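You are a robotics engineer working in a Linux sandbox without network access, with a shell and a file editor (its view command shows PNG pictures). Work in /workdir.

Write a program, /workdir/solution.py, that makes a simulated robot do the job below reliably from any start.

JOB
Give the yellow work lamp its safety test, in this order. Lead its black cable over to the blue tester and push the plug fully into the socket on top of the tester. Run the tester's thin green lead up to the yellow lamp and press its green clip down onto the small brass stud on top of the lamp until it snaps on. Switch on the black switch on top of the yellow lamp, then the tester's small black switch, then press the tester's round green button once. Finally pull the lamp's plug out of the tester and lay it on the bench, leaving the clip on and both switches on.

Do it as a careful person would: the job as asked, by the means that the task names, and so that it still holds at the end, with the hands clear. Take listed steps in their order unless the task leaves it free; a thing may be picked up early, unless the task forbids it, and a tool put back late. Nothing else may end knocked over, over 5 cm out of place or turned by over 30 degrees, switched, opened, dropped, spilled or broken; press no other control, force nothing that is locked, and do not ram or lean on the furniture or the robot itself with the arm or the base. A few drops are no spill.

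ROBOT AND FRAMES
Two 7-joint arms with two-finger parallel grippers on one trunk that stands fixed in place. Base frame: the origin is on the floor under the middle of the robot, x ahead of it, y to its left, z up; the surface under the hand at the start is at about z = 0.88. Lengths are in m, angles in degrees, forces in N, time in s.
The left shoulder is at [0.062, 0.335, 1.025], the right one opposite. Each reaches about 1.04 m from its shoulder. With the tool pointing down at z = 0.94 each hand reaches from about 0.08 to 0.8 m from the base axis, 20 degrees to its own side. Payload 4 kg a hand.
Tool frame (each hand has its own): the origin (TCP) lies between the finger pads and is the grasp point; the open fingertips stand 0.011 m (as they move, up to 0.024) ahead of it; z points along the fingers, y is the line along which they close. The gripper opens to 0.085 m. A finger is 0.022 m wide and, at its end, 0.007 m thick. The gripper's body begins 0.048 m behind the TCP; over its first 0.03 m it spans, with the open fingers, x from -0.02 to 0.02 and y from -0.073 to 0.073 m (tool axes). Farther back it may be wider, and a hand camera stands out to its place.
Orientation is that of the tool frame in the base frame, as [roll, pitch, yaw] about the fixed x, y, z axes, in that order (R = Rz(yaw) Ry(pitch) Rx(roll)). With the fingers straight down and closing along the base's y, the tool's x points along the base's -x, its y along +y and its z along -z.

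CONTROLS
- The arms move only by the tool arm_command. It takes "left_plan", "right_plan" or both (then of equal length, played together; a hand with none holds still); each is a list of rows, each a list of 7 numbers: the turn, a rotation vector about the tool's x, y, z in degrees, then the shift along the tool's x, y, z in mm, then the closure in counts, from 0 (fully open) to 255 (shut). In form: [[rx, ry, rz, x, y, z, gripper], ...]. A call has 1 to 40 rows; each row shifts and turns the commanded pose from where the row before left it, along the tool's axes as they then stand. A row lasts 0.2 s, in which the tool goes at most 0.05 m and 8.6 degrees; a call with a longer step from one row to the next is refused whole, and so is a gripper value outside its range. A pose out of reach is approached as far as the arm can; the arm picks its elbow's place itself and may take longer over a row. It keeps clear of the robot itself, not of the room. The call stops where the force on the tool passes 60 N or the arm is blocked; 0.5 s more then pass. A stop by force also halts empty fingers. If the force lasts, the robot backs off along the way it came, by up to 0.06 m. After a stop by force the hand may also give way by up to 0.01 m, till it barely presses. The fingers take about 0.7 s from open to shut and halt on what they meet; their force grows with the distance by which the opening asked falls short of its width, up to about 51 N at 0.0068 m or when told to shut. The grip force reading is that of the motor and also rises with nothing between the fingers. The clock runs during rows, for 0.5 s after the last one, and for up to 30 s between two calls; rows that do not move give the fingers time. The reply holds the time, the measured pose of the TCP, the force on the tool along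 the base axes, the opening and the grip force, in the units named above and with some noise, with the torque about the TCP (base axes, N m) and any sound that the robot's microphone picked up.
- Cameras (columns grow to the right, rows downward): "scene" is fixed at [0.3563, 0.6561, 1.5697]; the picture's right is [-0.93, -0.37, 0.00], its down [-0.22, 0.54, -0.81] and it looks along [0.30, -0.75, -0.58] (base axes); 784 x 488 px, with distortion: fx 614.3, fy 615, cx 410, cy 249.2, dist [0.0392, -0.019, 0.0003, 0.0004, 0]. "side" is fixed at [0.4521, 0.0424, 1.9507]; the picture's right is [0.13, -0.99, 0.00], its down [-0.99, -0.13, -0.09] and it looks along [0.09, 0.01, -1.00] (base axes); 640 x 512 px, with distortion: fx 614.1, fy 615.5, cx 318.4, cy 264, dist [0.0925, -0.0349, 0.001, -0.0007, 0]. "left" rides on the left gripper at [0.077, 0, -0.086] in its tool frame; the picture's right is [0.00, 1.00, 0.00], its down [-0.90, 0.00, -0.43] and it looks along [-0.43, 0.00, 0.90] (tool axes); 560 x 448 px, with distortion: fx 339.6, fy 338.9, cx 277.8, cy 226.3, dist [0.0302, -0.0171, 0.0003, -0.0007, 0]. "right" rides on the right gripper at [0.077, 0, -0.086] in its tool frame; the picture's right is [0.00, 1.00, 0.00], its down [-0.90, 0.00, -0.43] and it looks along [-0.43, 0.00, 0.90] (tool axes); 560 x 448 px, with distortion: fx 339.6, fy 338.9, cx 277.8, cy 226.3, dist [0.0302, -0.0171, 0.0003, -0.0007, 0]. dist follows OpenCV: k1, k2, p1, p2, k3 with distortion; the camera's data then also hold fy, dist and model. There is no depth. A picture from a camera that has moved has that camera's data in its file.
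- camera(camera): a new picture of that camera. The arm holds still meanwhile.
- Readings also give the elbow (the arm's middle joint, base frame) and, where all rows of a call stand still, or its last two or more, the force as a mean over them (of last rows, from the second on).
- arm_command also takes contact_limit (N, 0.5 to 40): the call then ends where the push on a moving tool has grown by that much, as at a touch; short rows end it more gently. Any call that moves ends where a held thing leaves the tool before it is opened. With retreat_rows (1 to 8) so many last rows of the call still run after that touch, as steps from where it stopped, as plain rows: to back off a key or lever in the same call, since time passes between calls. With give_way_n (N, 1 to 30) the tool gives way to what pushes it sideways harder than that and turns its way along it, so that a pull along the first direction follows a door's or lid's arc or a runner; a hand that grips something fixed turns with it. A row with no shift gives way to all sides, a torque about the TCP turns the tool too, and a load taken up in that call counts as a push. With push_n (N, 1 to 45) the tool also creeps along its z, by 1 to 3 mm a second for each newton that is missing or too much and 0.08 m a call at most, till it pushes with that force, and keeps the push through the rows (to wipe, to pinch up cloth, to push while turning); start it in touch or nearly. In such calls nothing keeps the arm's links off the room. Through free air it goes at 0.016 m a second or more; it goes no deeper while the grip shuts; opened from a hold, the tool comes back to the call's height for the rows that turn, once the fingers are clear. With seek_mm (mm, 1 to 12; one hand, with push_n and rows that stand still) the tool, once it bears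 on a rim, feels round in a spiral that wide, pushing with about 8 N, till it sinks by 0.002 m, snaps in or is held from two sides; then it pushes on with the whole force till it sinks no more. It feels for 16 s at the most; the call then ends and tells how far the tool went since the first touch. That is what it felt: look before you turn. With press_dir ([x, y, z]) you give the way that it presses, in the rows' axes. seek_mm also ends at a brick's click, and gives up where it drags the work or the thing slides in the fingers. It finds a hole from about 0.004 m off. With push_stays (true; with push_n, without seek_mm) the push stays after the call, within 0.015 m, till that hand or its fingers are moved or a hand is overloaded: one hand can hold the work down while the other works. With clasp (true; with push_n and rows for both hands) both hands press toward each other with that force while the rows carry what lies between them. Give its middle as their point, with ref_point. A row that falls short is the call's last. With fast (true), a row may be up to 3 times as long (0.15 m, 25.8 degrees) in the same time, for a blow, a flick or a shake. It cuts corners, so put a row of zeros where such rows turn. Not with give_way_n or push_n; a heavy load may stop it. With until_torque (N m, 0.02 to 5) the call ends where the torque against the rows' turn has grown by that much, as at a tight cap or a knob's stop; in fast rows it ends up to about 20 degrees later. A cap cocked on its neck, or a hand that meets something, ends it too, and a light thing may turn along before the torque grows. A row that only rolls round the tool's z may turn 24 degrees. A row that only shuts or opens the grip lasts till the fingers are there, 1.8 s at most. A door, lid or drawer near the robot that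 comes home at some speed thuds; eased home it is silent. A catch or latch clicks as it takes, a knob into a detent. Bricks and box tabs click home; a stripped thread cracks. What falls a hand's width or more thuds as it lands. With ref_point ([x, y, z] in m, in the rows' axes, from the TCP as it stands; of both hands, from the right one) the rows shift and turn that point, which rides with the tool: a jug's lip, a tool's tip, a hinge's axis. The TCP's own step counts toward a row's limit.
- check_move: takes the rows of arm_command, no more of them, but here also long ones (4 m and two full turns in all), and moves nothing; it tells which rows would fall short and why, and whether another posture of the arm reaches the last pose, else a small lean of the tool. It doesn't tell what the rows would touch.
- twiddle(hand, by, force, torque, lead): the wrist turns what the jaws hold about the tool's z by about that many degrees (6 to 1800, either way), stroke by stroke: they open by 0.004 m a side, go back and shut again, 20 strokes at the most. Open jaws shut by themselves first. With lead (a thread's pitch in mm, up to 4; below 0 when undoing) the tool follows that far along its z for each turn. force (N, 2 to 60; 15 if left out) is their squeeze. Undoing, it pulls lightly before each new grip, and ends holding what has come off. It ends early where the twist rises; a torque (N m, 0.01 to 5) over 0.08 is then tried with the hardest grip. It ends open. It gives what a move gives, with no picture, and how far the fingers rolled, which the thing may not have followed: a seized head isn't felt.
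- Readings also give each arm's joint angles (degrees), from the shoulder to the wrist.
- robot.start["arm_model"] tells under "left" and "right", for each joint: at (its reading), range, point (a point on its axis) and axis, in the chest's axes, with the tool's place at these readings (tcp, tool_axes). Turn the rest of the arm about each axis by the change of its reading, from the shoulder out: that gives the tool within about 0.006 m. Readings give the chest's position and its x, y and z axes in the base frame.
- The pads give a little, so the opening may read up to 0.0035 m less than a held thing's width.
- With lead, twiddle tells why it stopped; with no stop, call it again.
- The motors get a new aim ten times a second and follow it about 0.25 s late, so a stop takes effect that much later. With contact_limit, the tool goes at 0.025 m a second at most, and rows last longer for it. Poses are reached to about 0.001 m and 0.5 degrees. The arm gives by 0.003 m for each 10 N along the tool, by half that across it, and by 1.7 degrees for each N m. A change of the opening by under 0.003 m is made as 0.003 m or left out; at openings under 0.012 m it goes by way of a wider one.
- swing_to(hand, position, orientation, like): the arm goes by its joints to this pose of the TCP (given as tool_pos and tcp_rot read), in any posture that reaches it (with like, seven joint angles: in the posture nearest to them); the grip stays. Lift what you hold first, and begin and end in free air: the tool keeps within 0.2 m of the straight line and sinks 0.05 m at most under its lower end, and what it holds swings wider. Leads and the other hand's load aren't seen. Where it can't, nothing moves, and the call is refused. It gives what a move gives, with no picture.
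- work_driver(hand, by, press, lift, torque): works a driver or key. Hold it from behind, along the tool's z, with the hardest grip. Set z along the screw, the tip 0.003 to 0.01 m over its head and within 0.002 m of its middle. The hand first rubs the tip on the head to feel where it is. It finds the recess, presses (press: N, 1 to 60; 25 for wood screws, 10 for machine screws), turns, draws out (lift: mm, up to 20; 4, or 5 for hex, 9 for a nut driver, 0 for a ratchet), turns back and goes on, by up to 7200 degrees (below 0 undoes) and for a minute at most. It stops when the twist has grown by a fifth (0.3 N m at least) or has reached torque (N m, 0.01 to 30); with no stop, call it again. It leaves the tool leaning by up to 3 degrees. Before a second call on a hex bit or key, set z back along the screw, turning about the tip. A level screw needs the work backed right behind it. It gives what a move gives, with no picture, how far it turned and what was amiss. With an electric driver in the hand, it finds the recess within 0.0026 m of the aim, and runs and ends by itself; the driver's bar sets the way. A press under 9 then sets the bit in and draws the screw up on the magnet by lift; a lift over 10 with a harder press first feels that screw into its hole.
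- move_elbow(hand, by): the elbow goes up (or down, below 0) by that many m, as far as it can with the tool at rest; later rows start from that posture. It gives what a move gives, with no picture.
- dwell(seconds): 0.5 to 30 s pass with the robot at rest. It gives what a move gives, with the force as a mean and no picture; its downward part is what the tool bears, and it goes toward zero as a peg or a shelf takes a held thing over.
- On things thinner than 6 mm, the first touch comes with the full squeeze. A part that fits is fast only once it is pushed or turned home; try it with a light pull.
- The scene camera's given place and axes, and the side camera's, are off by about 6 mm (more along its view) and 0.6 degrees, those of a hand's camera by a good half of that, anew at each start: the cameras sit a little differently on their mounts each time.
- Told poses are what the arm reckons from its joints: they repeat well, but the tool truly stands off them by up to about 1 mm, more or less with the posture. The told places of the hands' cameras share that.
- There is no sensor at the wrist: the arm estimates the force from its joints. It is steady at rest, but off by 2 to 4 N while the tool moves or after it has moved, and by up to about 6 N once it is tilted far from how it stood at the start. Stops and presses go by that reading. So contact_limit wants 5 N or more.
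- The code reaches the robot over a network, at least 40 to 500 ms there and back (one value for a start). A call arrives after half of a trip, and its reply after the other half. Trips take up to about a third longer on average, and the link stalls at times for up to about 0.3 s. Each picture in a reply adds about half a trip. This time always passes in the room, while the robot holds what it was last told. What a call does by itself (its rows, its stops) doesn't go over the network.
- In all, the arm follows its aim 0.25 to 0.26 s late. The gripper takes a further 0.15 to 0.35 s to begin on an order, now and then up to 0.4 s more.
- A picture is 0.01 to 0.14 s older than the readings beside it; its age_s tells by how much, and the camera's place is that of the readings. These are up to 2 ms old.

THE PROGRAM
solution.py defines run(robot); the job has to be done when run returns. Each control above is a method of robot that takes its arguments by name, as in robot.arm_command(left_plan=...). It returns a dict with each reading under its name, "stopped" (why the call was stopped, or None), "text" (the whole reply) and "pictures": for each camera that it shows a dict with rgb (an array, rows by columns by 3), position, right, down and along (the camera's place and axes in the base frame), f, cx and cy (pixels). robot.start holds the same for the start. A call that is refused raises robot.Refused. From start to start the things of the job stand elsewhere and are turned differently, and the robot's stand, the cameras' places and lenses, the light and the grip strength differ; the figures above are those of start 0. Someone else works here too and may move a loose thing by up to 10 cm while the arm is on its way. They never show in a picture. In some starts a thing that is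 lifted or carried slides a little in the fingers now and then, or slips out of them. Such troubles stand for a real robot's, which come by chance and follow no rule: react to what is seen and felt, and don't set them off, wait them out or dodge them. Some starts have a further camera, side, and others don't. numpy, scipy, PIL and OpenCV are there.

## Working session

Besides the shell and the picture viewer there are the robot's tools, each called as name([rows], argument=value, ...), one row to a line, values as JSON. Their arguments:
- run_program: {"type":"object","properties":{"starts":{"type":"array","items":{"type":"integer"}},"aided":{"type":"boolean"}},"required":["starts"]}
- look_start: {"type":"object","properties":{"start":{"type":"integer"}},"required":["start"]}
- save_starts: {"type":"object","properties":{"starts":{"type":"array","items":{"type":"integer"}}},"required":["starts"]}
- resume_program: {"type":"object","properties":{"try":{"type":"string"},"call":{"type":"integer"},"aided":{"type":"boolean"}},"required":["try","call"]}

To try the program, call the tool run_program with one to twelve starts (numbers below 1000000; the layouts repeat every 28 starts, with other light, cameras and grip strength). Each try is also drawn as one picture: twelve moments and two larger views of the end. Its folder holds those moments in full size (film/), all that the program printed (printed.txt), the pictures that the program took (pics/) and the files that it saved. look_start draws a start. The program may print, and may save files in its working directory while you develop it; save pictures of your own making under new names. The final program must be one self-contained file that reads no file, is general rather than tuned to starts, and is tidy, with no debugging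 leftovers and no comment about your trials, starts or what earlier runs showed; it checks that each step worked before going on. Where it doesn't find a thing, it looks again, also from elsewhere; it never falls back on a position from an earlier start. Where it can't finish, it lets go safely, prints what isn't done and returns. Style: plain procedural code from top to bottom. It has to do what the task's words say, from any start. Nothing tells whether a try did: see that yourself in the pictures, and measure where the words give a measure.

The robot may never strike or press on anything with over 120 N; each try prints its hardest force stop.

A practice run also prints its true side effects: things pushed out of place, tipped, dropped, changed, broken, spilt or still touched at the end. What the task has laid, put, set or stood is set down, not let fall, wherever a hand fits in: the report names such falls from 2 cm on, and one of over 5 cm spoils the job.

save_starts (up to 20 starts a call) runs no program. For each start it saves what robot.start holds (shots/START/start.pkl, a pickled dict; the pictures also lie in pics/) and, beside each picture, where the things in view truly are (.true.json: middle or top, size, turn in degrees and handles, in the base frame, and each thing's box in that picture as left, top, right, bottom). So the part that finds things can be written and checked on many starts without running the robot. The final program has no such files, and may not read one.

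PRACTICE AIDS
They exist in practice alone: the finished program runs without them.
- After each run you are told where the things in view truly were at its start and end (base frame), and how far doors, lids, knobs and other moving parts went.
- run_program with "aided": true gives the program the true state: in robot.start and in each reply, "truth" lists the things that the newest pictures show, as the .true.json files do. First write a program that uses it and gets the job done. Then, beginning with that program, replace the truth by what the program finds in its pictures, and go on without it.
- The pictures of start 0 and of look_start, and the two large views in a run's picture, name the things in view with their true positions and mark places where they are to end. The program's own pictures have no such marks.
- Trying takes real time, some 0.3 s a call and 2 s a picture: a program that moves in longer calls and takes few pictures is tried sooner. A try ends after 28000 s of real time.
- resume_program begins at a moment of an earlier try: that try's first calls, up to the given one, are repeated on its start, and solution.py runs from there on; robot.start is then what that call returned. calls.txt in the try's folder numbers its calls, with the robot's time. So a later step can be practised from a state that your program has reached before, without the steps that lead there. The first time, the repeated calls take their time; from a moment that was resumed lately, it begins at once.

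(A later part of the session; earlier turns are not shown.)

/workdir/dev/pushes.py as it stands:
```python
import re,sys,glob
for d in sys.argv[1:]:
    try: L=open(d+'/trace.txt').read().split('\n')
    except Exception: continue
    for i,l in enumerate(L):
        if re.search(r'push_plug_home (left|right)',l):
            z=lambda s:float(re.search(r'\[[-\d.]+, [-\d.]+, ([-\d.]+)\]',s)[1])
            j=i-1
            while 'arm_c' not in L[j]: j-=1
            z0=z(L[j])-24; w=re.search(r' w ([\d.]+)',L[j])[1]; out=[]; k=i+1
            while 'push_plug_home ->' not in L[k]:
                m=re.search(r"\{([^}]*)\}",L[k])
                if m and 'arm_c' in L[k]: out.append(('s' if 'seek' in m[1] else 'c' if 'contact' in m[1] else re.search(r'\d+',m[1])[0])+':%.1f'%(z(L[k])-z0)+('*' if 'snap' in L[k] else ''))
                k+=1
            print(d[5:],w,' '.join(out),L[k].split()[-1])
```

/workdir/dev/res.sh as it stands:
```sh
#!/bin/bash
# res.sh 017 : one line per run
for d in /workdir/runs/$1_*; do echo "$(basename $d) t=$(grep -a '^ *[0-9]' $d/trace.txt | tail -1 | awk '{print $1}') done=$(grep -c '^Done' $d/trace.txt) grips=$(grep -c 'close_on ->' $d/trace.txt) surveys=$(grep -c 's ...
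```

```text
truly, at the start (base frame, m): yellow task lamp plug middle [0.875, -0.052, 0.902], turned -24.0 degrees; test outlet on top of the appliance tester middle [0.6, -0.195, 0.958], turned 90.0 degrees; yellow task lamp middle [0.664, 0.236, 0.967], turned 126.0 degrees; yellow task lamp switch middle [0.668, 0.239, 1.06], turned to -0.0 degrees (shut 0.0, open 60.0); appliance tester power switch middle [0.565, -0.035, 0.95], turned to -0.0 degrees (shut 0.0, open 60.0); appliance tester test button middle [0.57, -0.09, 0.944], slid to -0.0 (shut 0.0, open 0.004); voltage pen switch middle [0.417, -0.333, 0.908], turned to -0.0 degrees (shut 0.0, open 60.0); voltage pen middle [0.407, -0.385, 0.891], turned 170.0 degrees; heat gun dial middle [0.505, -0.6, 1.095], turned to 0.0 degrees (shut 0.0, open 120.0); earth test lead middle [0.459, -0.034, 0.883]; electrician bench second drawer middle [0.526, -0.312, 0.762], slid to 0.0 (shut 0.0, open 0.34); white flex offcut middle [0.382, 0.025, 0.883]; green earth clip middle [0.52, 0.12, 0.897], turned -90.0 degrees; heat gun lead middle [0.762, -0.528, 1.041]
truly, at the end (base frame, m): yellow task lamp plug middle [0.6, -0.195, 0.979], turned 90.0 degrees; test outlet on top of the appliance tester middle [0.6, -0.195, 0.958], turned 90.0 degrees; yellow task lamp middle [0.664, 0.236, 0.967], turned 126.0 degrees; yellow task lamp switch middle [0.668, 0.239, 1.06], turned to -0.0 degrees (shut 0.0, open 60.0); appliance tester power switch middle [0.565, -0.035, 0.95], turned to -0.0 degrees (shut 0.0, open 60.0); appliance tester test button middle [0.57, -0.09, 0.944], slid to -0.0 (shut 0.0, open 0.004); heat gun dial middle [0.505, -0.6, 1.095], turned to 0.0 degrees (shut 0.0, open 120.0); red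 task lamp switch middle [0.645, 0.43, 1.06], turned to -0.0 degrees (shut 0.0, open 60.0); voltage pen switch middle [0.417, -0.333, 0.908], turned to -0.0 degrees (shut 0.0, open 60.0); voltage pen middle [0.407, -0.385, 0.891], turned 170.0 degrees; red task lamp middle [0.65, 0.43, 0.967], turned -90.0 degrees; ceiling rose middle [0.76, 0.31, 1.467], turned -89.0 degrees; ceiling rose middle [0.76, 0.41, 1.467], turned -89.0 degrees; cross screwdriver middle [0.753, -0.25, 1.465], turned -92.0 degrees; ceiling rose middle [0.76, 0.21, 1.467], turned -88.0 degrees; heat gun lead middle [0.762, -0.528, 1.041]
truly, parts that move: yellow task lamp switch turns from 0 (shut) to 60 (open) degrees: -0 at the start, -0 to -0 on the way, -0 at the end; appliance tester power switch turns from 0 (shut) to 60 (open) degrees: -0 at the start, -0 to -0 on the way, -0 at the end; appliance tester test button slides from 0 (shut) to 4 (open) mm: -0 at the start, -0 to -0 on the way, -0 at the end; voltage pen switch turns from 0 (shut) to 60 (open) degrees: -0 at the start, -0 to -0 on the way, -0 at the end; heat gun dial turns from 0 (shut) to 120 (open) degrees: 0 at the start, 0 to 0 on the way, 0 at the end; electrician bench second drawer slides from 0 (shut) to 340 (open) mm: 0 at the start, 0 to 0 on the way, 0 at the end; red task lamp switch turns from 0 (shut) to 60 (open) degrees: -0 at the start, -0 to -0 on the way, -0 at the end; electrician bench first drawer slides from 0 (shut) to 340 (open) mm: 0 at the start, 0 to 0 on the way, 0 at the end
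Done: find the tester and the lamp
Done: plug the lamp into the tester
Not done: snap the clip onto the stud
Not done: switch the lamp on
Not done: switch the tester on
Not done: press the test button
Not done: unplug the lamp and lay the plug on the bench
Not done: see that the clip and both switches are still on

start 81: the program ran to its end; ended at 380 s after 199 calls; force stops 0; side effects: none; picture: runs/032_start81/film.png
truly, at the start (base frame, m): yellow task lamp plug middle [0.9, -0.088, 0.902], turned -109.0 degrees; test outlet on top of the appliance tester middle [0.65, -0.245, 0.958], turned 90.0 degrees; yellow task lamp middle [0.526, 0.259, 0.967], turned 91.0 degrees; yellow task lamp switch middle [0.531, 0.259, 1.06], turned to -0.0 degrees (shut 0.0, open 60.0); appliance tester power switch middle [0.615, -0.085, 0.95], turned to -0.0 degrees (shut 0.0, open 60.0); appliance tester test button middle [0.62, -0.14, 0.944], slid to -0.0 (shut 0.0, open 0.004); voltage pen switch middle [0.467, -0.383, 0.908], turned to -0.0 degrees (shut 0.0, open 60.0); voltage pen middle [0.457, -0.435, 0.891], turned 170.0 degrees; heat gun dial middle [0.555, -0.65, 1.095], turned to 0.0 degrees (shut 0.0, open 120.0); earth test lead middle [0.509, -0.084, 0.883]; white flex offcut middle [0.432, -0.025, 0.883]; electrician bench second drawer middle [0.576, -0.362, 0.762], slid to 0.0 (shut 0.0, open 0.34)
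truly, at the end (base frame, m): yellow task lamp plug middle [0.789, -0.139, 0.899], turned -74.0 degrees; test outlet on top of the appliance tester middle [0.65, -0.245, 0.958], turned 90.0 degrees; yellow task lamp middle [0.526, 0.259, 0.967], turned 91.0 degrees; yellow task lamp switch middle [0.521, 0.259, 1.06], turned to 60.0 degrees (shut 0.0, open 60.0); appliance tester power switch middle [0.625, -0.085, 0.95], turned to 60.0 degrees (shut 0.0, open 60.0); appliance tester test button middle [0.62, -0.14, 0.944], slid to -0.0 (shut 0.0, open 0.004); green earth clip middle [0.525, 0.299, 1.071], turned -50.0 degrees; red task lamp switch middle [0.695, 0.38, 1.06], turned to -0.0 degrees (shut 0.0, open 60.0); heat gun dial middle [0.555, -0.65, 1.095], turned to 0.0 degrees (shut 0.0, open 120.0); voltage pen switch middle [0.467, -0.383, 0.908], turned to -0.0 degrees (shut 0.0, open 60.0); voltage pen middle [0.457, -0.435, 0.891], turned 170.0 degrees; red task lamp middle [0.7, 0.38, 0.967], turned -90.0 degrees; ceiling rose middle [0.81, 0.36, 1.467], turned -89.0 degrees; ceiling rose middle [0.81, 0.26, 1.467], turned -89.0 degrees
truly, parts that move: yellow task lamp switch turns from 0 (shut) to 60 (open) degrees: -0 at the start, -0 to 60 on the way, 60 at the end; appliance tester power switch turns from 0 (shut) to 60 (open) degrees: -0 at the start, -0 to 60 on the way, 60 at the end; appliance tester test button slides from 0 (shut) to 4 (open) mm: -0 at the start, -0 to 3.7 on the way, -0 at the end; voltage pen switch turns from 0 (shut) to 60 (open) degrees: -0 at the start, -0 to -0 on the way, -0 at the end; heat gun dial turns from 0 (shut) to 120 (open) degrees: 0 at the start, 0 to 0 on the way, 0 at the end; electrician bench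 second drawer slides from 0 (shut) to 340 (open) mm: 0 at the start, 0 to 0 on the way, 0 at the end; red task lamp switch turns from 0 (shut) to 60 (open) degrees: -0 at the start, -0 to -0 on the way, -0 at the end; electrician bench first drawer slides from 0 (shut) to 340 (open) mm: 0 at the start, 0 to 0 on the way, 0 at the end
Done: find the tester and the lamp
Done: plug the lamp into the tester
Done: snap the clip onto the stud
Done: switch the lamp on
Done: switch the tester on
Done: press the test button
Done: unplug the lamp and lay the plug on the bench
Done: see that the clip and both switches are still on

start 82: the program ran to its end; ended at 509 s after 224 calls; force stops 0; side effects: task lamp tipped; picture: runs/032_start82/film.png
truly, at the start (base frame, m): yellow task lamp plug middle [0.735, 0.128, 0.902], turned -115.0 degrees; test outlet on top of the appliance tester middle [0.55, -0.245, 0.958], turned 90.0 degrees; yellow task lamp middle [0.529, 0.165, 0.967], turned -178.0 degrees; yellow task lamp switch middle [0.529, 0.17, 1.06], turned to -0.0 degrees (shut 0.0, open 60.0); appliance tester power switch middle [0.515, -0.085, 0.95], turned to -0.0 degrees (shut 0.0, open 60.0); appliance tester test button middle [0.52, -0.14, 0.944], slid to -0.0 (shut 0.0, open 0.004); voltage pen switch middle [0.367, -0.383, 0.908], turned to -0.0 degrees (shut 0.0, open 60.0); red task lamp switch middle [0.595, 0.38, 1.06], turned to -0.0 degrees (shut 0.0, open 60.0); voltage pen middle [0.357, -0.435, 0.891], turned 170.0 degrees; red task lamp middle [0.6, 0.38, 0.967], turned -90.0 degrees; earth test lead middle [0.409, -0.084, 0.883]; yellow task lamp lead middle [0.597, 0.133, 0.936]; green earth clip middle [0.47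, 0.07, 0.897], turned -90.0 degrees; electrician bench second drawer middle [0.476, -0.362, 0.762], slid to 0.0 (shut 0.0, open 0.34); white flex offcut middle [0.332, -0.025, 0.883]; electrician bench first drawer middle [0.476, 0.159, 0.762], slid to 0.0 (shut 0.0, open 0.34)
truly, at the end (base frame, m): yellow task lamp plug middle [0.55, -0.245, 0.979], turned 90.0 degrees; test outlet on top of the appliance tester middle [0.55, -0.245, 0.958], turned 90.0 degrees; yellow task lamp middle [0.577, 0.074, 0.918], turned 180.0 degrees; yellow task lamp switch middle [0.577, 0.165, 0.898], turned to -0.0 degrees (shut 0.0, open 60.0); appliance tester power switch middle [0.515, -0.085, 0.95], turned to -0.0 degrees (shut 0.0, open 60.0); appliance tester test button middle [0.52, -0.14, 0.944], slid to -0.0 (shut 0.0, open 0.004); red task lamp switch middle [0.595, 0.38, 1.06], turned to -0.0 degrees (shut 0.0, open 60.0); cross screwdriver middle [0.703, -0.3, 1.465], turned -92.0 degrees; red task lamp middle [0.6, 0.38, 0.967], turned -90.0 degrees; voltage pen switch middle [0.367, -0.383, 0.908], turned to -0.0 degrees (shut 0.0, open 60.0); voltage pen middle [0.357, -0.435, 0.891], turned 170.0 degrees; ceiling rose middle [0.71, 0.16, 1.467], turned -88.0 degrees; flat screwdriver middle [0.77, -0.3, 1.465], turned -92.0 degrees; heat gun lead middle [0.712, -0.578, 1.041]; hank of earth sleeving middle [0.717, -0.095, 1.461], turned -90.0 degrees
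truly, parts that move: yellow task lamp switch turns from 0 (shut) to 60 (open) degrees: -0 at the start, -0 to -0 on the way, -0 at the end; appliance tester power switch turns from 0 (shut) to 60 (open) degrees: -0 at the start, -0 to -0 on the way, -0 at the end; appliance tester test button slides from 0 (shut) to 4 (open) mm: -0 at the start, -0 to -0 on the way, -0 at the end; voltage pen switch turns from 0 (shut) to 60 (open) degrees: -0 at the start, -0 to -0 on the way, -0 at the end; red task lamp switch turns from 0 (shut) to 60 (open) degrees: -0 at the start, -0 to -0 on the way, -0 at the end; electrician bench second drawer slides from 0 (shut) to 340 (open) mm: 0 at the start, 0 to 0 on the way, 0 at the end; electrician bench first drawer slides from 0 (shut) to 340 (open) mm: 0 at the start, 0 to 0 on the way, 0 at the end; heat gun dial turns from 0 (shut) to 120 (open) degrees: 0 at the start, 0 to 0 on the way, 0 at the end
Done: find the tester and the lamp
Done: plug the lamp into the tester
Not done: snap the clip onto the stud
Not done: switch the lamp on
Not done: switch the tester on
Not done: press the test button
Not done: unplug the lamp and lay the plug on the bench
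Not done: see that the clip and both switches are still on

start 83: the program ran to its end; ended at 417 s after 182 calls; force stops 0; side effects: none; picture: runs/032_start83/film.png
truly, at the start (base frame, m): yellow task lamp plug middle [0.865, 0.073, 0.902], turned 24.0 degrees; test outlet on top of the appliance tester middle [0.6, -0.195, 0.958], turned 90.0 degrees; yellow task lamp middle [0.498, 0.218, 0.967], turned 169.0 degrees; yellow task lamp switch middle [0.499, 0.223, 1.06], turned to -0.0 degrees (shut 0.0, open 60.0); appliance tester power switch middle [0.565, -0.035, 0.95], turned to -0.0 degrees (shut 0.0, open 60.0); appliance tester test button middle [0.57, -0.09, 0.944], slid to -0.0 (shut 0.0, open 0.004); voltage pen switch middle [0.417, -0.333, 0.908], turned to -0.0 degrees (shut 0.0, open 60.0); voltage pen middle [0.407, -0.385, 0.891], turned 170.0 degrees; earth test lead middle [0.459, -0.034, 0.883]; electrician bench second drawer middle [0.526, -0.312, 0.762], slid to 0.0 (shut 0.0, open 0.34); white flex offcut middle [0.382, 0.025, 0.883]; green earth clip middle [0.52, 0.12, 0.897], turned -90.0 degrees; heat gun lead middle [0.762, -0.528, 1.041]
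truly, at the end (base frame, m): yellow task lamp plug middle [0.767, 0.038, 0.901], turned 61.0 degrees; test outlet on top of the appliance tester middle [0.6, -0.195, 0.958], turned 90.0 degrees; yellow task lamp middle [0.498, 0.219, 0.967], turned 169.0 degrees; yellow task lamp switch middle [0.497, 0.214, 1.06], turned to 60.0 degrees (shut 0.0, open 60.0); appliance tester power switch middle [0.575, -0.035, 0.95], turned to 60.0 degrees (shut 0.0, open 60.0); appliance tester test button middle [0.57, -0.09, 0.944], slid to -0.0 (shut 0.0, open 0.004); green earth clip middle [0.459, 0.227, 1.071], turned -5.0 degrees; heat gun dial middle [0.505, -0.6, 1.095], turned to 0.0 degrees (shut 0.0, open 120.0); red task lamp switch middle [0.645, 0.43, 1.06], turned to -0.0 degrees (shut 0.0, open 60.0); voltage pen switch middle [0.417, -0.333, 0.908], turned to -0.0 degrees (shut 0.0, open 60.0); voltage pen middle [0.407, -0.385, 0.891], turned 170.0 degrees; red task lamp middle [0.65, 0.43, 0.967], turned -90.0 degrees; box of cable clips middle [0.747, -0.442, 1.472], turned -92.0 degrees; ceiling rose middle [0.76, 0.31, 1.467], turned -89.0 degrees; ceiling rose middle [0.76, 0.41, 1.467], turned -89.0 degrees; cross screwdriver middle [0.753, -0.25, 1.465], turned -92.0 degrees
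truly, parts that move: yellow task lamp switch turns from 0 (shut) to 60 (open) degrees: -0 at the start, -0 to 60 on the way, 60 at the end; appliance tester power switch turns from 0 (shut) to 60 (open) degrees: -0 at the start, -0 to 60 on the way, 60 at the end; appliance tester test button slides from 0 (shut) to 4 (open) mm: -0 at the start, -0 to 3.6 on the way, -0 at the end; voltage pen switch turns from 0 (shut) to 60 (open) degrees: -0 at the start, -0 to -0 on the way, -0 at the end; electrician bench second drawer slides from 0 (shut) to 340 (open) mm: 0 at the start, 0 to 0 on the way, 0 at the end; red task lamp switch turns from 0 (shut) to 60 (open) degrees: -0 at the start, -0 to -0 on the way, -0 at the end; electrician bench first drawer slides from 0 (shut) to 340 (open) mm: 0 at the start, 0 to 0 on the way, 0 at the end; heat gun dial turns from 0 (shut) to 120 (open) degrees: 0 at the start, 0 to 0 on the way, 0 at the end
Done: find the tester and the lamp
Done: plug the lamp into the tester
Done: snap the clip onto the stud
Done: switch the lamp on
Done: switch the tester on
Done: press the test button
Done: unplug the lamp and lay the plug on the bench
Done: see that the clip and both switches are still on

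start 84: the program ran to its end; ended at 508 s after 229 calls; force stops 0; side effects: none; picture: runs/032_start84/film.png
truly, at the start (base frame, m): yellow task lamp plug middle [0.871, 0.069, 0.902], turned 174.0 degrees; test outlet on top of the appliance tester middle [0.6, -0.195, 0.958], turned 90.0 degrees; yellow task lamp middle [0.613, 0.248, 0.967], turned 11.0 degrees; yellow task lamp switch middle [0.614, 0.243, 1.06], turned to -0.0 degrees (shut 0.0, open 60.0); appliance tester power switch middle [0.565, -0.035, 0.95], turned to -0.0 degrees (shut 0.0, open 60.0); appliance tester test button middle [0.57, -0.09, 0.944], slid to -0.0 (shut 0.0, open 0.004); voltage pen switch middle [0.417, -0.333, 0.908], turned to -0.0 degrees (shut 0.0, open 60.0); voltage pen middle [0.407, -0.385, 0.891], turned 170.0 degrees; heat gun dial middle [0.505, -0.6, 1.095], turned to 0.0 degrees (shut 0.0, open 120.0); earth test lead middle [0.459, -0.034, 0.883]; electrician bench second drawer middle [0.526, -0.312, 0.762], slid to 0.0 (shut 0.0, open 0.34); white flex offcut middle [0.382, 0.025, 0.883]; green earth clip middle [0.52, 0.12, 0.897], turned -90.0 degrees; heat gun lead middle [0.762, -0.528, 1.041]
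truly, at the end (base frame, m): yellow task lamp plug middle [0.751, -0.028, 0.902], turned 151.0 degrees; test outlet on top of the appliance tester middle [0.6, -0.195, 0.958], turned 90.0 degrees; yellow task lamp middle [0.613, 0.248, 0.967], turned 10.0 degrees; yellow task lamp switch middle [0.612, 0.253, 1.06], turned to 60.0 degrees (shut 0.0, open 60.0); appliance tester power switch middle [0.575, -0.035, 0.95], turned to 60.0 degrees (shut 0.0, open 60.0); appliance tester test button middle [0.57, -0.09, 0.944], slid to -0.0 (shut 0.0, open 0.004); heat gun dial middle [0.505, -0.6, 1.095], turned to 0.0 degrees (shut 0.0, open 120.0); red task lamp switch middle [0.645, 0.43, 1.06], turned to -0.0 degrees (shut 0.0, open 60.0); green earth clip middle [0.652, 0.255, 1.071], turned -4.0 degrees; voltage pen switch middle [0.417, -0.333, 0.908], turned to -0.0 degrees (shut 0.0, open 60.0); voltage pen middle [0.407, -0.385, 0.891], turned 170.0 degrees; red task lamp middle [0.65, 0.43, 0.967], turned -90.0 degrees; box of cable clips middle [0.747, -0.442, 1.472], turned -92.0 degrees; cross screwdriver middle [0.753, -0.25, 1.465], turned -92.0 degrees; ceiling rose middle [0.76, 0.21, 1.467], turned -88.0 degrees; heat gun lead middle [0.762, -0.528, 1.041]
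truly, parts that move: yellow task lamp switch turns from 0 (shut) to 60 (open) degrees: -0 at the start, -0 to 60 on the way, 60 at the end; appliance tester power switch turns from 0 (shut) to 60 (open) degrees: -0 at the start, -0 to 60 on the way, 60 at the end; appliance tester test button slides from 0 (shut) to 4 (open) mm: -0 at the start, -0 to 3.6 on the way, -0 at the end; voltage pen switch turns from 0 (shut) to 60 (open) degrees: -0 at the start, -0 to -0 on the way, -0 at the end; heat gun dial turns from 0 (shut) to 120 (open) degrees: 0 at the start, 0 to 0 on the way, 0 at the end; electrician bench second drawer slides from 0 (shut) to 340 (open) mm: 0 at the start, 0 to 0 on the way, 0 at the end; red task lamp switch turns from 0 (shut) to 60 (open) degrees: -0 at the start, -0 to -0 on the way, -0 at the end; electrician bench first drawer slides from 0 (shut) to 340 (open) mm: 0 at the start, 0 to 0 on the way, 0 at the end
Done: find the tester and the lamp
Done: plug the lamp into the tester
Done: snap the clip onto the stud
Done: switch the lamp on
Done: switch the tester on
Done: press the test button
Done: unplug the lamp and lay the plug on the bench
Done: see that the clip and both switches are still on

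start 85: the program ran to its end; ended at 357 s after 188 calls; force stops 0; side effects: none; picture: runs/032_start85/film.png
truly, at the start (base frame, m): yellow task lamp plug middle [0.926, 0.038, 0.902], turned -175.0 degrees; test outlet on top of the appliance tester middle [0.65, -0.195, 0.958], turned 90.0 degrees; yellow task lamp middle [0.545, 0.397, 0.967], turned 105.0 degrees; yellow task lamp switch middle [0.55, 0.398, 1.06], turned to -0.0 degrees (shut 0.0, open 60.0); appliance tester power switch middle [0.615, -0.035, 0.95], turned to -0.0 degrees (shut 0.0, open 60.0); appliance tester test button middle [0.62, -0.09, 0.944], slid to -0.0 (shut 0.0, open 0.004); voltage pen switch middle [0.467, -0.333, 0.908], turned to -0.0 degrees (shut 0.0, open 60.0); voltage pen middle [0.457, -0.385, 0.891], turned 170.0 degrees; heat gun dial middle [0.555, -0.6, 1.095], turned to 0.0 degrees (shut 0.0, open 120.0); earth test lead middle [0.509, -0.034, 0.883]; electrician bench second drawer middle [0.576, -0.312, 0.762], slid to 0.0 (shut 0.0, open 0.34); white flex offcut middle [0.432, 0.025, 0.883]
truly, at the end (base frame, m): yellow task lamp plug middle [0.846, -0.086, 0.902], turned 126.0 degrees; test outlet on top of the appliance tester middle [0.65, -0.195, 0.958], turned 90.0 degrees; yellow task lamp middle [0.547, 0.396, 0.967], turned 107.0 degrees; yellow task lamp switch middle [0.542, 0.395, 1.06], turned to 60.0 degrees (shut 0.0, open 60.0); appliance tester power switch middle [0.625, -0.035, 0.95], turned to 60.0 degrees (shut 0.0, open 60.0); appliance tester test button middle [0.62, -0.09, 0.944], slid to -0.0 (shut 0.0, open 0.004); green earth clip middle [0.536, 0.435, 1.071], turned -47.0 degrees; heat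 gun dial middle [0.555, -0.6, 1.095], turned to 0.0 degrees (shut 0.0, open 120.0); red task lamp switch middle [0.695, 0.43, 1.06], turned to -0.0 degrees (shut 0.0, open 60.0); voltage pen switch middle [0.467, -0.333, 0.908], turned to -0.0 degrees (shut 0.0, open 60.0); voltage pen middle [0.457, -0.385, 0.891], turned 170.0 degrees; earth test lead middle [0.503, 0.174, 0.914]; red task lamp middle [0.7, 0.43, 0.967], turned -90.0 degrees; ceiling rose middle [0.81, 0.31, 1.467], turned -89.0 degrees; ceiling rose middle [0.81, 0.41, 1.467], turned -89.0 degrees; cross screwdriver middle [0.803, -0.25, 1.465], turned -92.0 degrees
truly, parts that move: yellow task lamp switch turns from 0 (shut) to 60 (open) degrees: -0 at the start, -0 to 60 on the way, 60 at the end; appliance tester power switch turns from 0 (shut) to 60 (open) degrees: -0 at the start, -0 to 60 on the way, 60 at the end; appliance tester test button slides from 0 (shut) to 4 (open) mm: -0 at the start, -0 to 3.2 on the way, -0 at the end; voltage pen switch turns from 0 (shut) to 60 (open) degrees: -0 at the start, -0 to -0 on the way, -0 at the end; heat gun dial turns from 0 (shut) to 120 (open) degrees: 0 at the start, 0 to 0 on the way, 0 at the end; electrician bench second drawer slides from 0 (shut) to 340 (open) mm: 0 at the start, 0 to 0 on the way, 0 at the end; red task lamp switch turns from 0 (shut) to 60 (open) degrees: -0 at the start, -0 to -0 on the way, -0 at the end; electrician bench first drawer slides from 0 (shut) to 340 (open) mm: 0 at the start, 0 to 0 on the way, 0 at the end
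Done: find the tester and the lamp
Done: plug the lamp into the tester
Done: snap the clip onto the stud
Done: switch the lamp on
Done: switch the tester on
Done: press the test button
Done: unplug the lamp and lay the plug on the bench
Done: see that the clip and both switches are still on

start 86: the program ran to its end; ended at 335 s after 173 calls; force stops 0; side effects: none; picture: runs/032_start86/film.png
truly, at the start (base frame, m): yellow task lamp plug middle [0.744, 0.128, 0.902], turned 169.0 degrees; test outlet on top of the appliance tester middle [0.55, -0.195, 0.958], turned 90.0 degrees; yellow task lamp middle [0.548, 0.254, 0.967], turned -26.0 degrees; yellow task lamp switch middle [0.546, 0.25, 1.06], turned to -0.0 degrees (shut 0.0, open 60.0); appliance tester power switch middle [0.515, -0.035, 0.95], turned to -0.0 degrees (shut 0.0, open 60.0); appliance tester test button middle [0.52, -0.09, 0.944], slid to -0.0 (shut 0.0, open 0.004); voltage pen switch middle [0.367, -0.333, 0.908], turned to -0.0 degrees (shut 0.0, open 60.0); voltage pen middle [0.357, -0.385, 0.891], turned 170.0 degrees; heat gun dial middle [0.455, -0.6, 1.095], turned to 0.0 degrees (shut 0.0, open 120.0); electrician bench second drawer middle [0.476, -0.312, 0.762], slid to 0.0 (shut 0.0, open 0.34); earth test lead middle [0.409, -0.034, 0.883]; heat gun lead middle [0.712, -0.528, 1.041]; green earth clip middle [0.47, 0.12, 0.897], turned -90.0 degrees; red task lamp switch middle [0.595, 0.43, 1.06], turned to -0.0 degrees (shut 0.0, open 60.0); ceiling rose middle [0.71, 0.21, 1.467], turned -88.0 degrees; white flex offcut middle [0.332, 0.025, 0.883]
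truly, at the end (base frame, m): yellow task lamp plug middle [0.707, -0.085, 0.902], turned 135.0 degrees; test outlet on top of the appliance tester middle [0.55, -0.195, 0.958], turned 90.0 degrees; yellow task lamp middle [0.548, 0.253, 0.967], turned -26.0 degrees; yellow task lamp switch middle [0.55, 0.258, 1.06], turned to 60.0 degrees (shut 0.0, open 60.0); appliance tester power switch middle [0.525, -0.035, 0.95], turned to 60.0 degrees (shut 0.0, open 60.0); appliance tester test button middle [0.52, -0.09, 0.944], slid to -0.0 (shut 0.0, open 0.004); red task lamp switch middle [0.595, 0.43, 1.06], turned to -0.0 degrees (shut 0.0, open 60.0); green earth clip middle [0.584, 0.236, 1.071], turned 46.0 degrees; heat gun dial middle [0.455, -0.6, 1.095], turned to 0.0 degrees (shut 0.0, open 120.0); ceiling rose middle [0.71, 0.41, 1.467], turned -89.0 degrees; ceiling rose middle [0.71, 0.31, 1.467], turned -89.0 degrees; red task lamp middle [0.6, 0.43, 0.967], turned -90.0 degrees; cross screwdriver middle [0.703, -0.25, 1.465], turned -92.0 degrees; voltage pen switch middle [0.367, -0.333, 0.908], turned to -0.0 degrees (shut 0.0, open 60.0); ceiling rose middle [0.71, 0.21, 1.467], turned -88.0 degrees; voltage pen middle [0.357, -0.385, 0.891], turned 170.0 degrees
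truly, parts that move: yellow task lamp switch turns from 0 (shut) to 60 (open) degrees: -0 at the start, -0 to 60 on the way, 60 at the end; appliance tester power switch turns from 0 (shut) to 60 (open) degrees: -0 at the start, -0 to 60 on the way, 60 at the end; appliance tester test button slides from 0 (shut) to 4 (open) mm: -0 at the start, -0 to 2.8 on the way, -0 at the end; voltage pen switch turns from 0 (shut) to 60 (open) degrees: -0 at the start, -0 to -0 on the way, -0 at the end; heat gun dial turns from 0 (shut) to 120 (open) degrees: 0 at the start, 0 to 0 on the way, 0 at the end; electrician bench second drawer slides from 0 (shut) to 340 (open) mm: 0 at the start, 0 to 0 on the way, 0 at the end; red task lamp switch turns from 0 (shut) to 60 (open) degrees: -0 at the start, -0 to -0 on the way, -0 at the end; electrician bench first drawer slides from 0 (shut) to 340 (open) mm: 0 at the start, 0 to 0 on the way, 0 at the end
Done: find the tester and the lamp
Done: plug the lamp into the tester
Done: snap the clip onto the stud
Done: switch the lamp on
Done: switch the tester on
Done: press the test button
Done: unplug the lamp and lay the plug on the bench
Done: see that the clip and both switches are still on

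start 88: the program ran to its end; ended at 388 s after 196 calls; force stops 0; side effects: none; picture: runs/032_start88/film.png
truly, at the start (base frame, m): yellow task lamp plug middle [0.752, 0.047, 0.902], turned 173.0 degrees; test outlet on top of the appliance tester middle [0.55, -0.145, 0.958], turned 90.0 degrees; yellow task lamp middle [0.614, 0.165, 0.967], turned -173.0 degrees; yellow task lamp switch middle [0.613, 0.17, 1.06], turned to -0.0 degrees (shut 0.0, open 60.0); appliance tester power switch middle [0.515, 0.015, 0.95], turned to -0.0 degrees (shut 0.0, open 60.0); appliance tester test button middle [0.52, -0.04, 0.944], slid to -0.0 (shut 0.0, open 0.004); voltage pen switch middle [0.367, -0.283, 0.908], turned to -0.0 degrees (shut 0.0, open 60.0); heat gun dial middle [0.455, -0.55, 1.095], turned to 0.0 degrees (shut 0.0, open 120.0); voltage pen middle [0.357, -0.335, 0.891], turned 170.0 degrees; heat gun lead middle [0.712, -0.478, 1.041]; electrician bench second drawer middle [0.476, -0.262, 0.762], slid to 0.0 (shut 0.0, open 0.34); green earth clip middle [0.47, 0.17, 0.897], turned -90.0 degrees; white flex offcut middle [0.332, 0.075, 0.883]; ceiling rose middle [0.71, 0.26, 1.467], turned -88.0 degrees; earth test lead middle [0.409, 0.016, 0.883]; hank of earth sleeving middle [0.717, 0.125, 1.461], turned -90.0 degrees
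truly, at the end (base frame, m): yellow task lamp plug middle [0.719, 0.019, 0.902], turned 107.0 degrees; test outlet on top of the appliance tester middle [0.55, -0.145, 0.958], turned 90.0 degrees; yellow task lamp middle [0.633, 0.148, 0.967], turned -166.0 degrees; yellow task lamp switch middle [0.634, 0.143, 1.06], turned to 60.0 degrees (shut 0.0, open 60.0); appliance tester power switch middle [0.525, 0.015, 0.95], turned to 60.0 degrees (shut 0.0, open 60.0); appliance tester test button middle [0.52, -0.04, 0.944], slid to -0.0 (shut 0.0, open 0.004); heat gun dial middle [0.455, -0.55, 1.095], turned to 0.0 degrees (shut 0.0, open 120.0); green earth clip middle [0.594, 0.138, 1.071], turned -107.0 degrees; ceiling rose middle [0.71, 0.36, 1.467], turned -89.0 degrees; ceiling rose middle [0.71, 0.26, 1.467], turned -88.0 degrees; ceiling rose middle [0.71, 0.46, 1.467], turned -89.0 degrees; red task lamp middle [0.6, 0.48, 0.967], turned -90.0 degrees; voltage pen switch middle [0.367, -0.283, 0.908], turned to -0.0 degrees (shut 0.0, open 60.0); cross screwdriver middle [0.703, -0.2, 1.465], turned -92.0 degrees; voltage pen middle [0.357, -0.335, 0.891], turned 170.0 degrees; heat gun lead middle [0.712, -0.478, 1.041]
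truly, parts that move: yellow task lamp switch turns from 0 (shut) to 60 (open) degrees: -0 at the start, -0 to 60 on the way, 60 at the end; appliance tester power switch turns from 0 (shut) to 60 (open) degrees: -0 at the start, -0 to 60 on the way, 60 at the end; appliance tester test button slides from 0 (shut) to 4 (open) mm: -0 at the start, -0 to 3.4 on the way, -0 at the end; voltage pen switch turns from 0 (shut) to 60 (open) degrees: -0 at the start, -0 to -0 on the way, -0 at the end; heat gun dial turns from 0 (shut) to 120 (open) degrees: 0 at the start, 0 to 0 on the way, 0 at the end; electrician bench second drawer slides from 0 (shut) to 340 (open) mm: 0 at the start, 0 to 0 on the way, 0 at the end; red task lamp switch turns from 0 (shut) to 60 (open) degrees: -0 at the start, -0 to -0 on the way, -0 at the end; electrician bench first drawer slides from 0 (shut) to 340 (open) mm: 0 at the start, 0 to 0 on the way, 0 at the end
Done: find the tester and the lamp
Done: plug the lamp into the tester
Done: snap the clip onto the stud
Done: switch the lamp on
Done: switch the tester on
Done: press the test button
Done: unplug the lamp and lay the plug on the bench
Done: see that the clip and both switches are still on

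start 98: the program ran to its end; ended at 348 s after 179 calls; force stops 0; side effects: none; picture: runs/032_start98/film.png
truly, at the start (base frame, m): yellow task lamp plug middle [0.794, -0.053, 0.902], turned 81.0 degrees; test outlet on top of the appliance tester middle [0.65, -0.245, 0.958], turned 90.0 degrees; yellow task lamp middle [0.696, 0.152, 0.967], turned 108.0 degrees; yellow task lamp switch middle [0.701, 0.154, 1.06], turned to -0.0 degrees (shut 0.0, open 60.0); appliance tester power switch middle [0.615, -0.085, 0.95], turned to -0.0 degrees (shut 0.0, open 60.0); appliance tester test button middle [0.62, -0.14, 0.944], slid to -0.0 (shut 0.0, open 0.004); voltage pen switch middle [0.467, -0.383, 0.908], turned to -0.0 degrees (shut 0.0, open 60.0); voltage pen middle [0.457, -0.435, 0.891], turned 170.0 degrees; red task lamp switch middle [0.695, 0.38, 1.06], turned to -0.0 degrees (shut 0.0, open 60.0); heat gun dial middle [0.555, -0.65, 1.095], turned to 0.0 degrees (shut 0.0, open 120.0); red task lamp middle [0.7, 0.38, 0.967], turned -90.0 degrees; earth test lead middle [0.509, -0.084, 0.883]; white flex offcut middle [0.432, -0.025, 0.883]; green earth clip middle [0.57, 0.07, 0.897], turned -90.0 degrees; electrician bench second drawer middle [0.576, -0.362, 0.762], slid to 0.0 (shut 0.0, open 0.34)
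truly, at the end (base frame, m): yellow task lamp plug middle [0.855, -0.134, 0.902], turned 103.0 degrees; test outlet on top of the appliance tester middle [0.65, -0.245, 0.958], turned 90.0 degrees; yellow task lamp middle [0.696, 0.151, 0.967], turned 121.0 degrees; yellow task lamp switch middle [0.692, 0.148, 1.06], turned to 60.0 degrees (shut 0.0, open 60.0); appliance tester power switch middle [0.625, -0.085, 0.95], turned to 60.0 degrees (shut 0.0, open 60.0); appliance tester test button middle [0.62, -0.14, 0.944], slid to -0.0 (shut 0.0, open 0.004); red task lamp switch middle [0.695, 0.38, 1.06], turned to -0.0 degrees (shut 0.0, open 60.0); heat gun dial middle [0.555, -0.65, 1.095], turned to 0.0 degrees (shut 0.0, open 120.0); voltage pen switch middle [0.467, -0.383, 0.908], turned to -0.0 degrees (shut 0.0, open 60.0); green earth clip middle [0.675, 0.185, 1.071], turned -38.0 degrees; voltage pen middle [0.457, -0.435, 0.891], turned 170.0 degrees; red task lamp middle [0.7, 0.38, 0.967], turned -90.0 degrees; ceiling rose middle [0.81, 0.36, 1.467], turned -89.0 degrees; ceiling rose middle [0.81, 0.26, 1.467], turned -89.0 degrees
truly, parts that move: yellow task lamp switch turns from 0 (shut) to 60 (open) degrees: -0 at the start, -0 to 60 on the way, 60 at the end; appliance tester power switch turns from 0 (shut) to 60 (open) degrees: -0 at the start, -0 to 60 on the way, 60 at the end; appliance tester test button slides from 0 (shut) to 4 (open) mm: -0 at the start, -0 to 3.5 on the way, -0 at the end; voltage pen switch turns from 0 (shut) to 60 (open) degrees: -0 at the start, -0 to -0 on the way, -0 at the end; red task lamp switch turns from 0 (shut) to 60 (open) degrees: -0 at the start, -0 to -0 on the way, -0 at the end; heat gun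 dial turns from 0 (shut) to 120 (open) degrees: 0 at the start, 0 to 0 on the way, 0 at the end; electrician bench second drawer slides from 0 (shut) to 340 (open) mm: 0 at the start, 0 to 0 on the way, 0 at the end; electrician bench first drawer slides from 0 (shut) to 340 (open) mm: 0 at the start, 0 to 0 on the way, 0 at the end
Done: find the tester and the lamp
Done: plug the lamp into the tester
Done: snap the clip onto the stud
Done: switch the lamp on
Done: switch the tester on
Done: press the test button
Done: unplug the lamp and lay the plug on the bench
Done: see that the clip and both switches are still on
```

```bash
cd /workdir; dev/res.sh 032; python3 dev/pushes.py runs/032*; cat dev/sec.sh; grep -nE "take_hold|close_on ->|snap_clip|put_away|find_loose|best_find|held thing|heard|blocked|lay_down " runs/032_start80/trace.txt | cut -c1-200
```

```text
032_start77 t=382.4 done=8 grips=4 surveys=2 levers=2 stops=0 
032_start78 t=584.2 done=7 grips=6 surveys=4 levers=2 stops=3 
032_start79 t=361.1 done=8 grips=4 surveys=2 levers=2 stops=1 
032_start80 t=307.4 done=2 grips=3 surveys=2 levers=0 stops=0 
032_start81 t=380.2 done=8 grips=5 surveys=3 levers=2 stops=0 
032_start82 t=509.0 done=2 grips=6 surveys=4 levers=0 stops=1 
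032_start83 t=416.5 done=8 grips=4 surveys=2 levers=2 stops=0 
032_start84 t=507.4 done=8 grips=5 surveys=3 levers=2 stops=3 
032_start85 t=357.3 done=8 grips=4 surveys=2 levers=2 stops=1 
032_start86 t=334.9 done=8 grips=4 surveys=2 levers=2 stops=0 
032_start88 t=387.8 done=8 grips=5 surveys=2 levers=2 stops=0 
032_start98 t=347.6 done=8 grips=4 surveys=2 levers=2 stops=0 
032_start77 0.0403 c:18.1 s:5.2 25:4.0 45:2.8 2:2.9 True
032_start78 0.036 c:16.5 s:7.0 25:6.9 45:0.5 2:0.7 True
032_start79 0.0364 c:12.3 25:4.3 45:-1.4* 2:-1.4 True
032_start80 0.0402 c:12.0 25:3.6 45:-1.0* 2:-0.7 True
032_start81 0.036 c:11.3 25:2.6 45:-1.1* 2:-1.1 True
032_start82 0.0403 c:10.5 25:-1.0* 2:-0.8 True
032_start83 0.0399 c:11.8 25:4.5 45:-0.9* 2:-0.9 True
032_start84 0.0403 c:18.7 s:5.2 25:5.0 45:-1.5* 2:-1.3 True
032_start85 0.04 c:12.1 25:4.3 45:0.9 2:1.0 True
032_start86 0.0365 c:12.9 25:4.4 45:0.1* 2:0.3 True
032_start88 0.0403 c:11.7 25:3.6 45:-2.6* 2:-2.5 True
032_start98 0.0359 c:11.7 25:3.8 45:-0.7* 2:-0.4 True
#!/bin/bash
# sec.sh RUN from-regex [lines] : part of a trace, without the routine lines
awk "/$2/{f=1} f" runs/$1/trace.txt | grep -v "${SKIP:-travel \|socket_is\|likely\|move_ \|swing\|map_cable\|cable_near\|ELBOW\|stud_ev}" | sed -e 's/, /,/g' -e 's/\.0\([],]\)/\1/g' -e 's/  */ /g' -e "s/stopped in row/STOP/" -e 's/ q \[[^]]*\]//' | cut -c1-${W:-170} | head -${3:-40}
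34:  33.9  find_loose plug
47:  51.3    best_find plug (v20,v23) [0.88, -0.05, 0.911] -> ([[875.3, -52.7, 909.5] [7.1, -0.5, -24.6]],0.896) cpu 0.7
51:  51.3  find_loose -> True cpu 2.9
52:  51.3  take_hold plug (([[600.6, -194.6, 988.7] [0.0, 0.1, 89.8]],0),([[600.6, -194.6, 988.7] [-0.0, -0.1, -90.2]],4))
62:  68.8    close_on -> True
63:  68.8  take_hold -> right cpu 5.1
93:  99.8      #41 arm_c R 7 {'push_n': 45} [600.1, -214.7, 1008.3] [178.7, -40.0, 90.6] q [-20, 38, -20, 75, -29, 73, 104] F [-8.5, -9.4, 44.5] w 0.0402 ['heard: snap']
116: 118.4  find_loose clip
125: 125.3    best_find clip (v54,v56) [0.519, 0.121, 0.896] -> ([[519.3, 120.7, 896.8] [0.6, 0.3, -90.2]],0.885) cpu 0.6
135: 137.0  find_loose -> True cpu 2.5
136: 137.0  take_hold clip (([[639.4, 268.7, 1071.0] [0.0, 0.0, 90.0]],1.192),([[639.4, 268.7, 1071.0] [0.0, 0.0, 110.0]],1.669),([[639.4, 268.7, 1071.0] [0.0, 0.0, 130.0]],2.226)..18)
145: 150.0    close_on -> True
146: 150.0  take_hold -> left cpu 4.0
152: 157.4  #67 arm_c L 1  [567.6, 200.8, 1042.4] [-179.9, -4.4, -39.6] q [25, 28, 21, 72, -12, 78, 35] F [1.7, 1.3, 0.4] w 0.0503 ['heard: thud']
155: 160.1  put_away left clip (([[639.4, 268.7, 1071.0] [0.0, 0.0, 90.0]],1.192),([[639.4, 268.7, 1071.0] [0.0, 0.0, 110.0]],1.669),([[639.4, 268.7, 1071.0] [0.0, 0.0, 130.0]],2.226)..18)
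156: 160.1    lay_down left clip (([[639.4, 268.7, 1071.0] [0.0, 0.0, 90.0]],1.192),([[639.4, 268.7, 1071.0] [0.0, 0.0, 110.0]],1.669),([[639.4, 268.7, 1071.0] [0.0, 0.0, 130.0]],2.226)..18)
161: 168.1    lay_down -> None cpu 2.6
189: 189.2  put_away -> None cpu 3.5
190: 189.2  find_loose clip
202: 200.0    best_find clip (v92,v94) [0.615, 0.176, 0.896] -> ([[611.5, 177.9, 891.1] [-95.1, 53.9, -105.3]],0.749) cpu 0.6
211: 207.0  find_loose -> True cpu 3.4
212: 207.0  take_hold clip (([[640.1, 269.1, 1071.0] [0.0, 0.0, 90.0]],1.195),([[640.1, 269.1, 1071.0] [0.0, 0.0, 110.0]],1.672),([[640.1, 269.1, 1071.0] [0.0, 0.0, 130.0]],2.229)..18)
230: 232.4    close_on -> False
231: 232.4  take_hold -> None cpu 3.1
232: 232.4  find_loose clip
246: 247.1    best_find clip (v110,v113) [0.613, 0.178, 0.891] -> ([[619.3, 181.0, 891.4] [-63.6, 84.7, -76.0]],0.769) cpu 0.7
256: 256.6  find_loose -> True cpu 2.9
257: 256.6  take_hold clip (([[640.1, 269.1, 1071.0] [0.0, 0.0, 90.0]],1.195),([[640.1, 269.1, 1071.0] [0.0, 0.0, 110.0]],1.672),([[640.1, 269.1, 1071.0] [0.0, 0.0, 130.0]],2.229)..18)
259: 256.6  take_hold -> None cpu 1.5
260: 256.6  find_loose clip
272: 268.1    best_find clip (v118,v121) [0.619, 0.181, 0.891] -> ([[619.3, 181.1, 890.8] [-69.5, 85.2, -82.1]],0.785) cpu 0.6
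282: 277.1  find_loose -> True cpu 2.1
283: 277.1  take_hold clip (([[640.1, 269.1, 1071.0] [0.0, 0.0, 90.0]],1.195),([[640.1, 269.1, 1071.0] [0.0, 0.0, 110.0]],1.672),([[640.1, 269.1, 1071.0] [0.0, 0.0, 130.0]],2.229)..18)
285: 277.1  take_hold -> None cpu 1.5
286: 277.1  find_loose clip
297: 289.2    best_find clip (v126,v129) [0.619, 0.181, 0.891] -> ([[619.5, 181.0, 890.4] [-54.7, 82.8, -68.0]],0.785) cpu 0.7
307: 299.0  find_loose -> True cpu 2.5
308: 299.0  take_hold clip (([[640.1, 269.1, 1071.0] [0.0, 0.0, 90.0]],1.195),([[640.1, 269.1, 1071.0] [0.0, 0.0, 110.0]],1.672),([[640.1, 269.1, 1071.0] [0.0, 0.0, 130.0]],2.229)..18)
310: 299.0  take_hold -> None cpu 1.9
```

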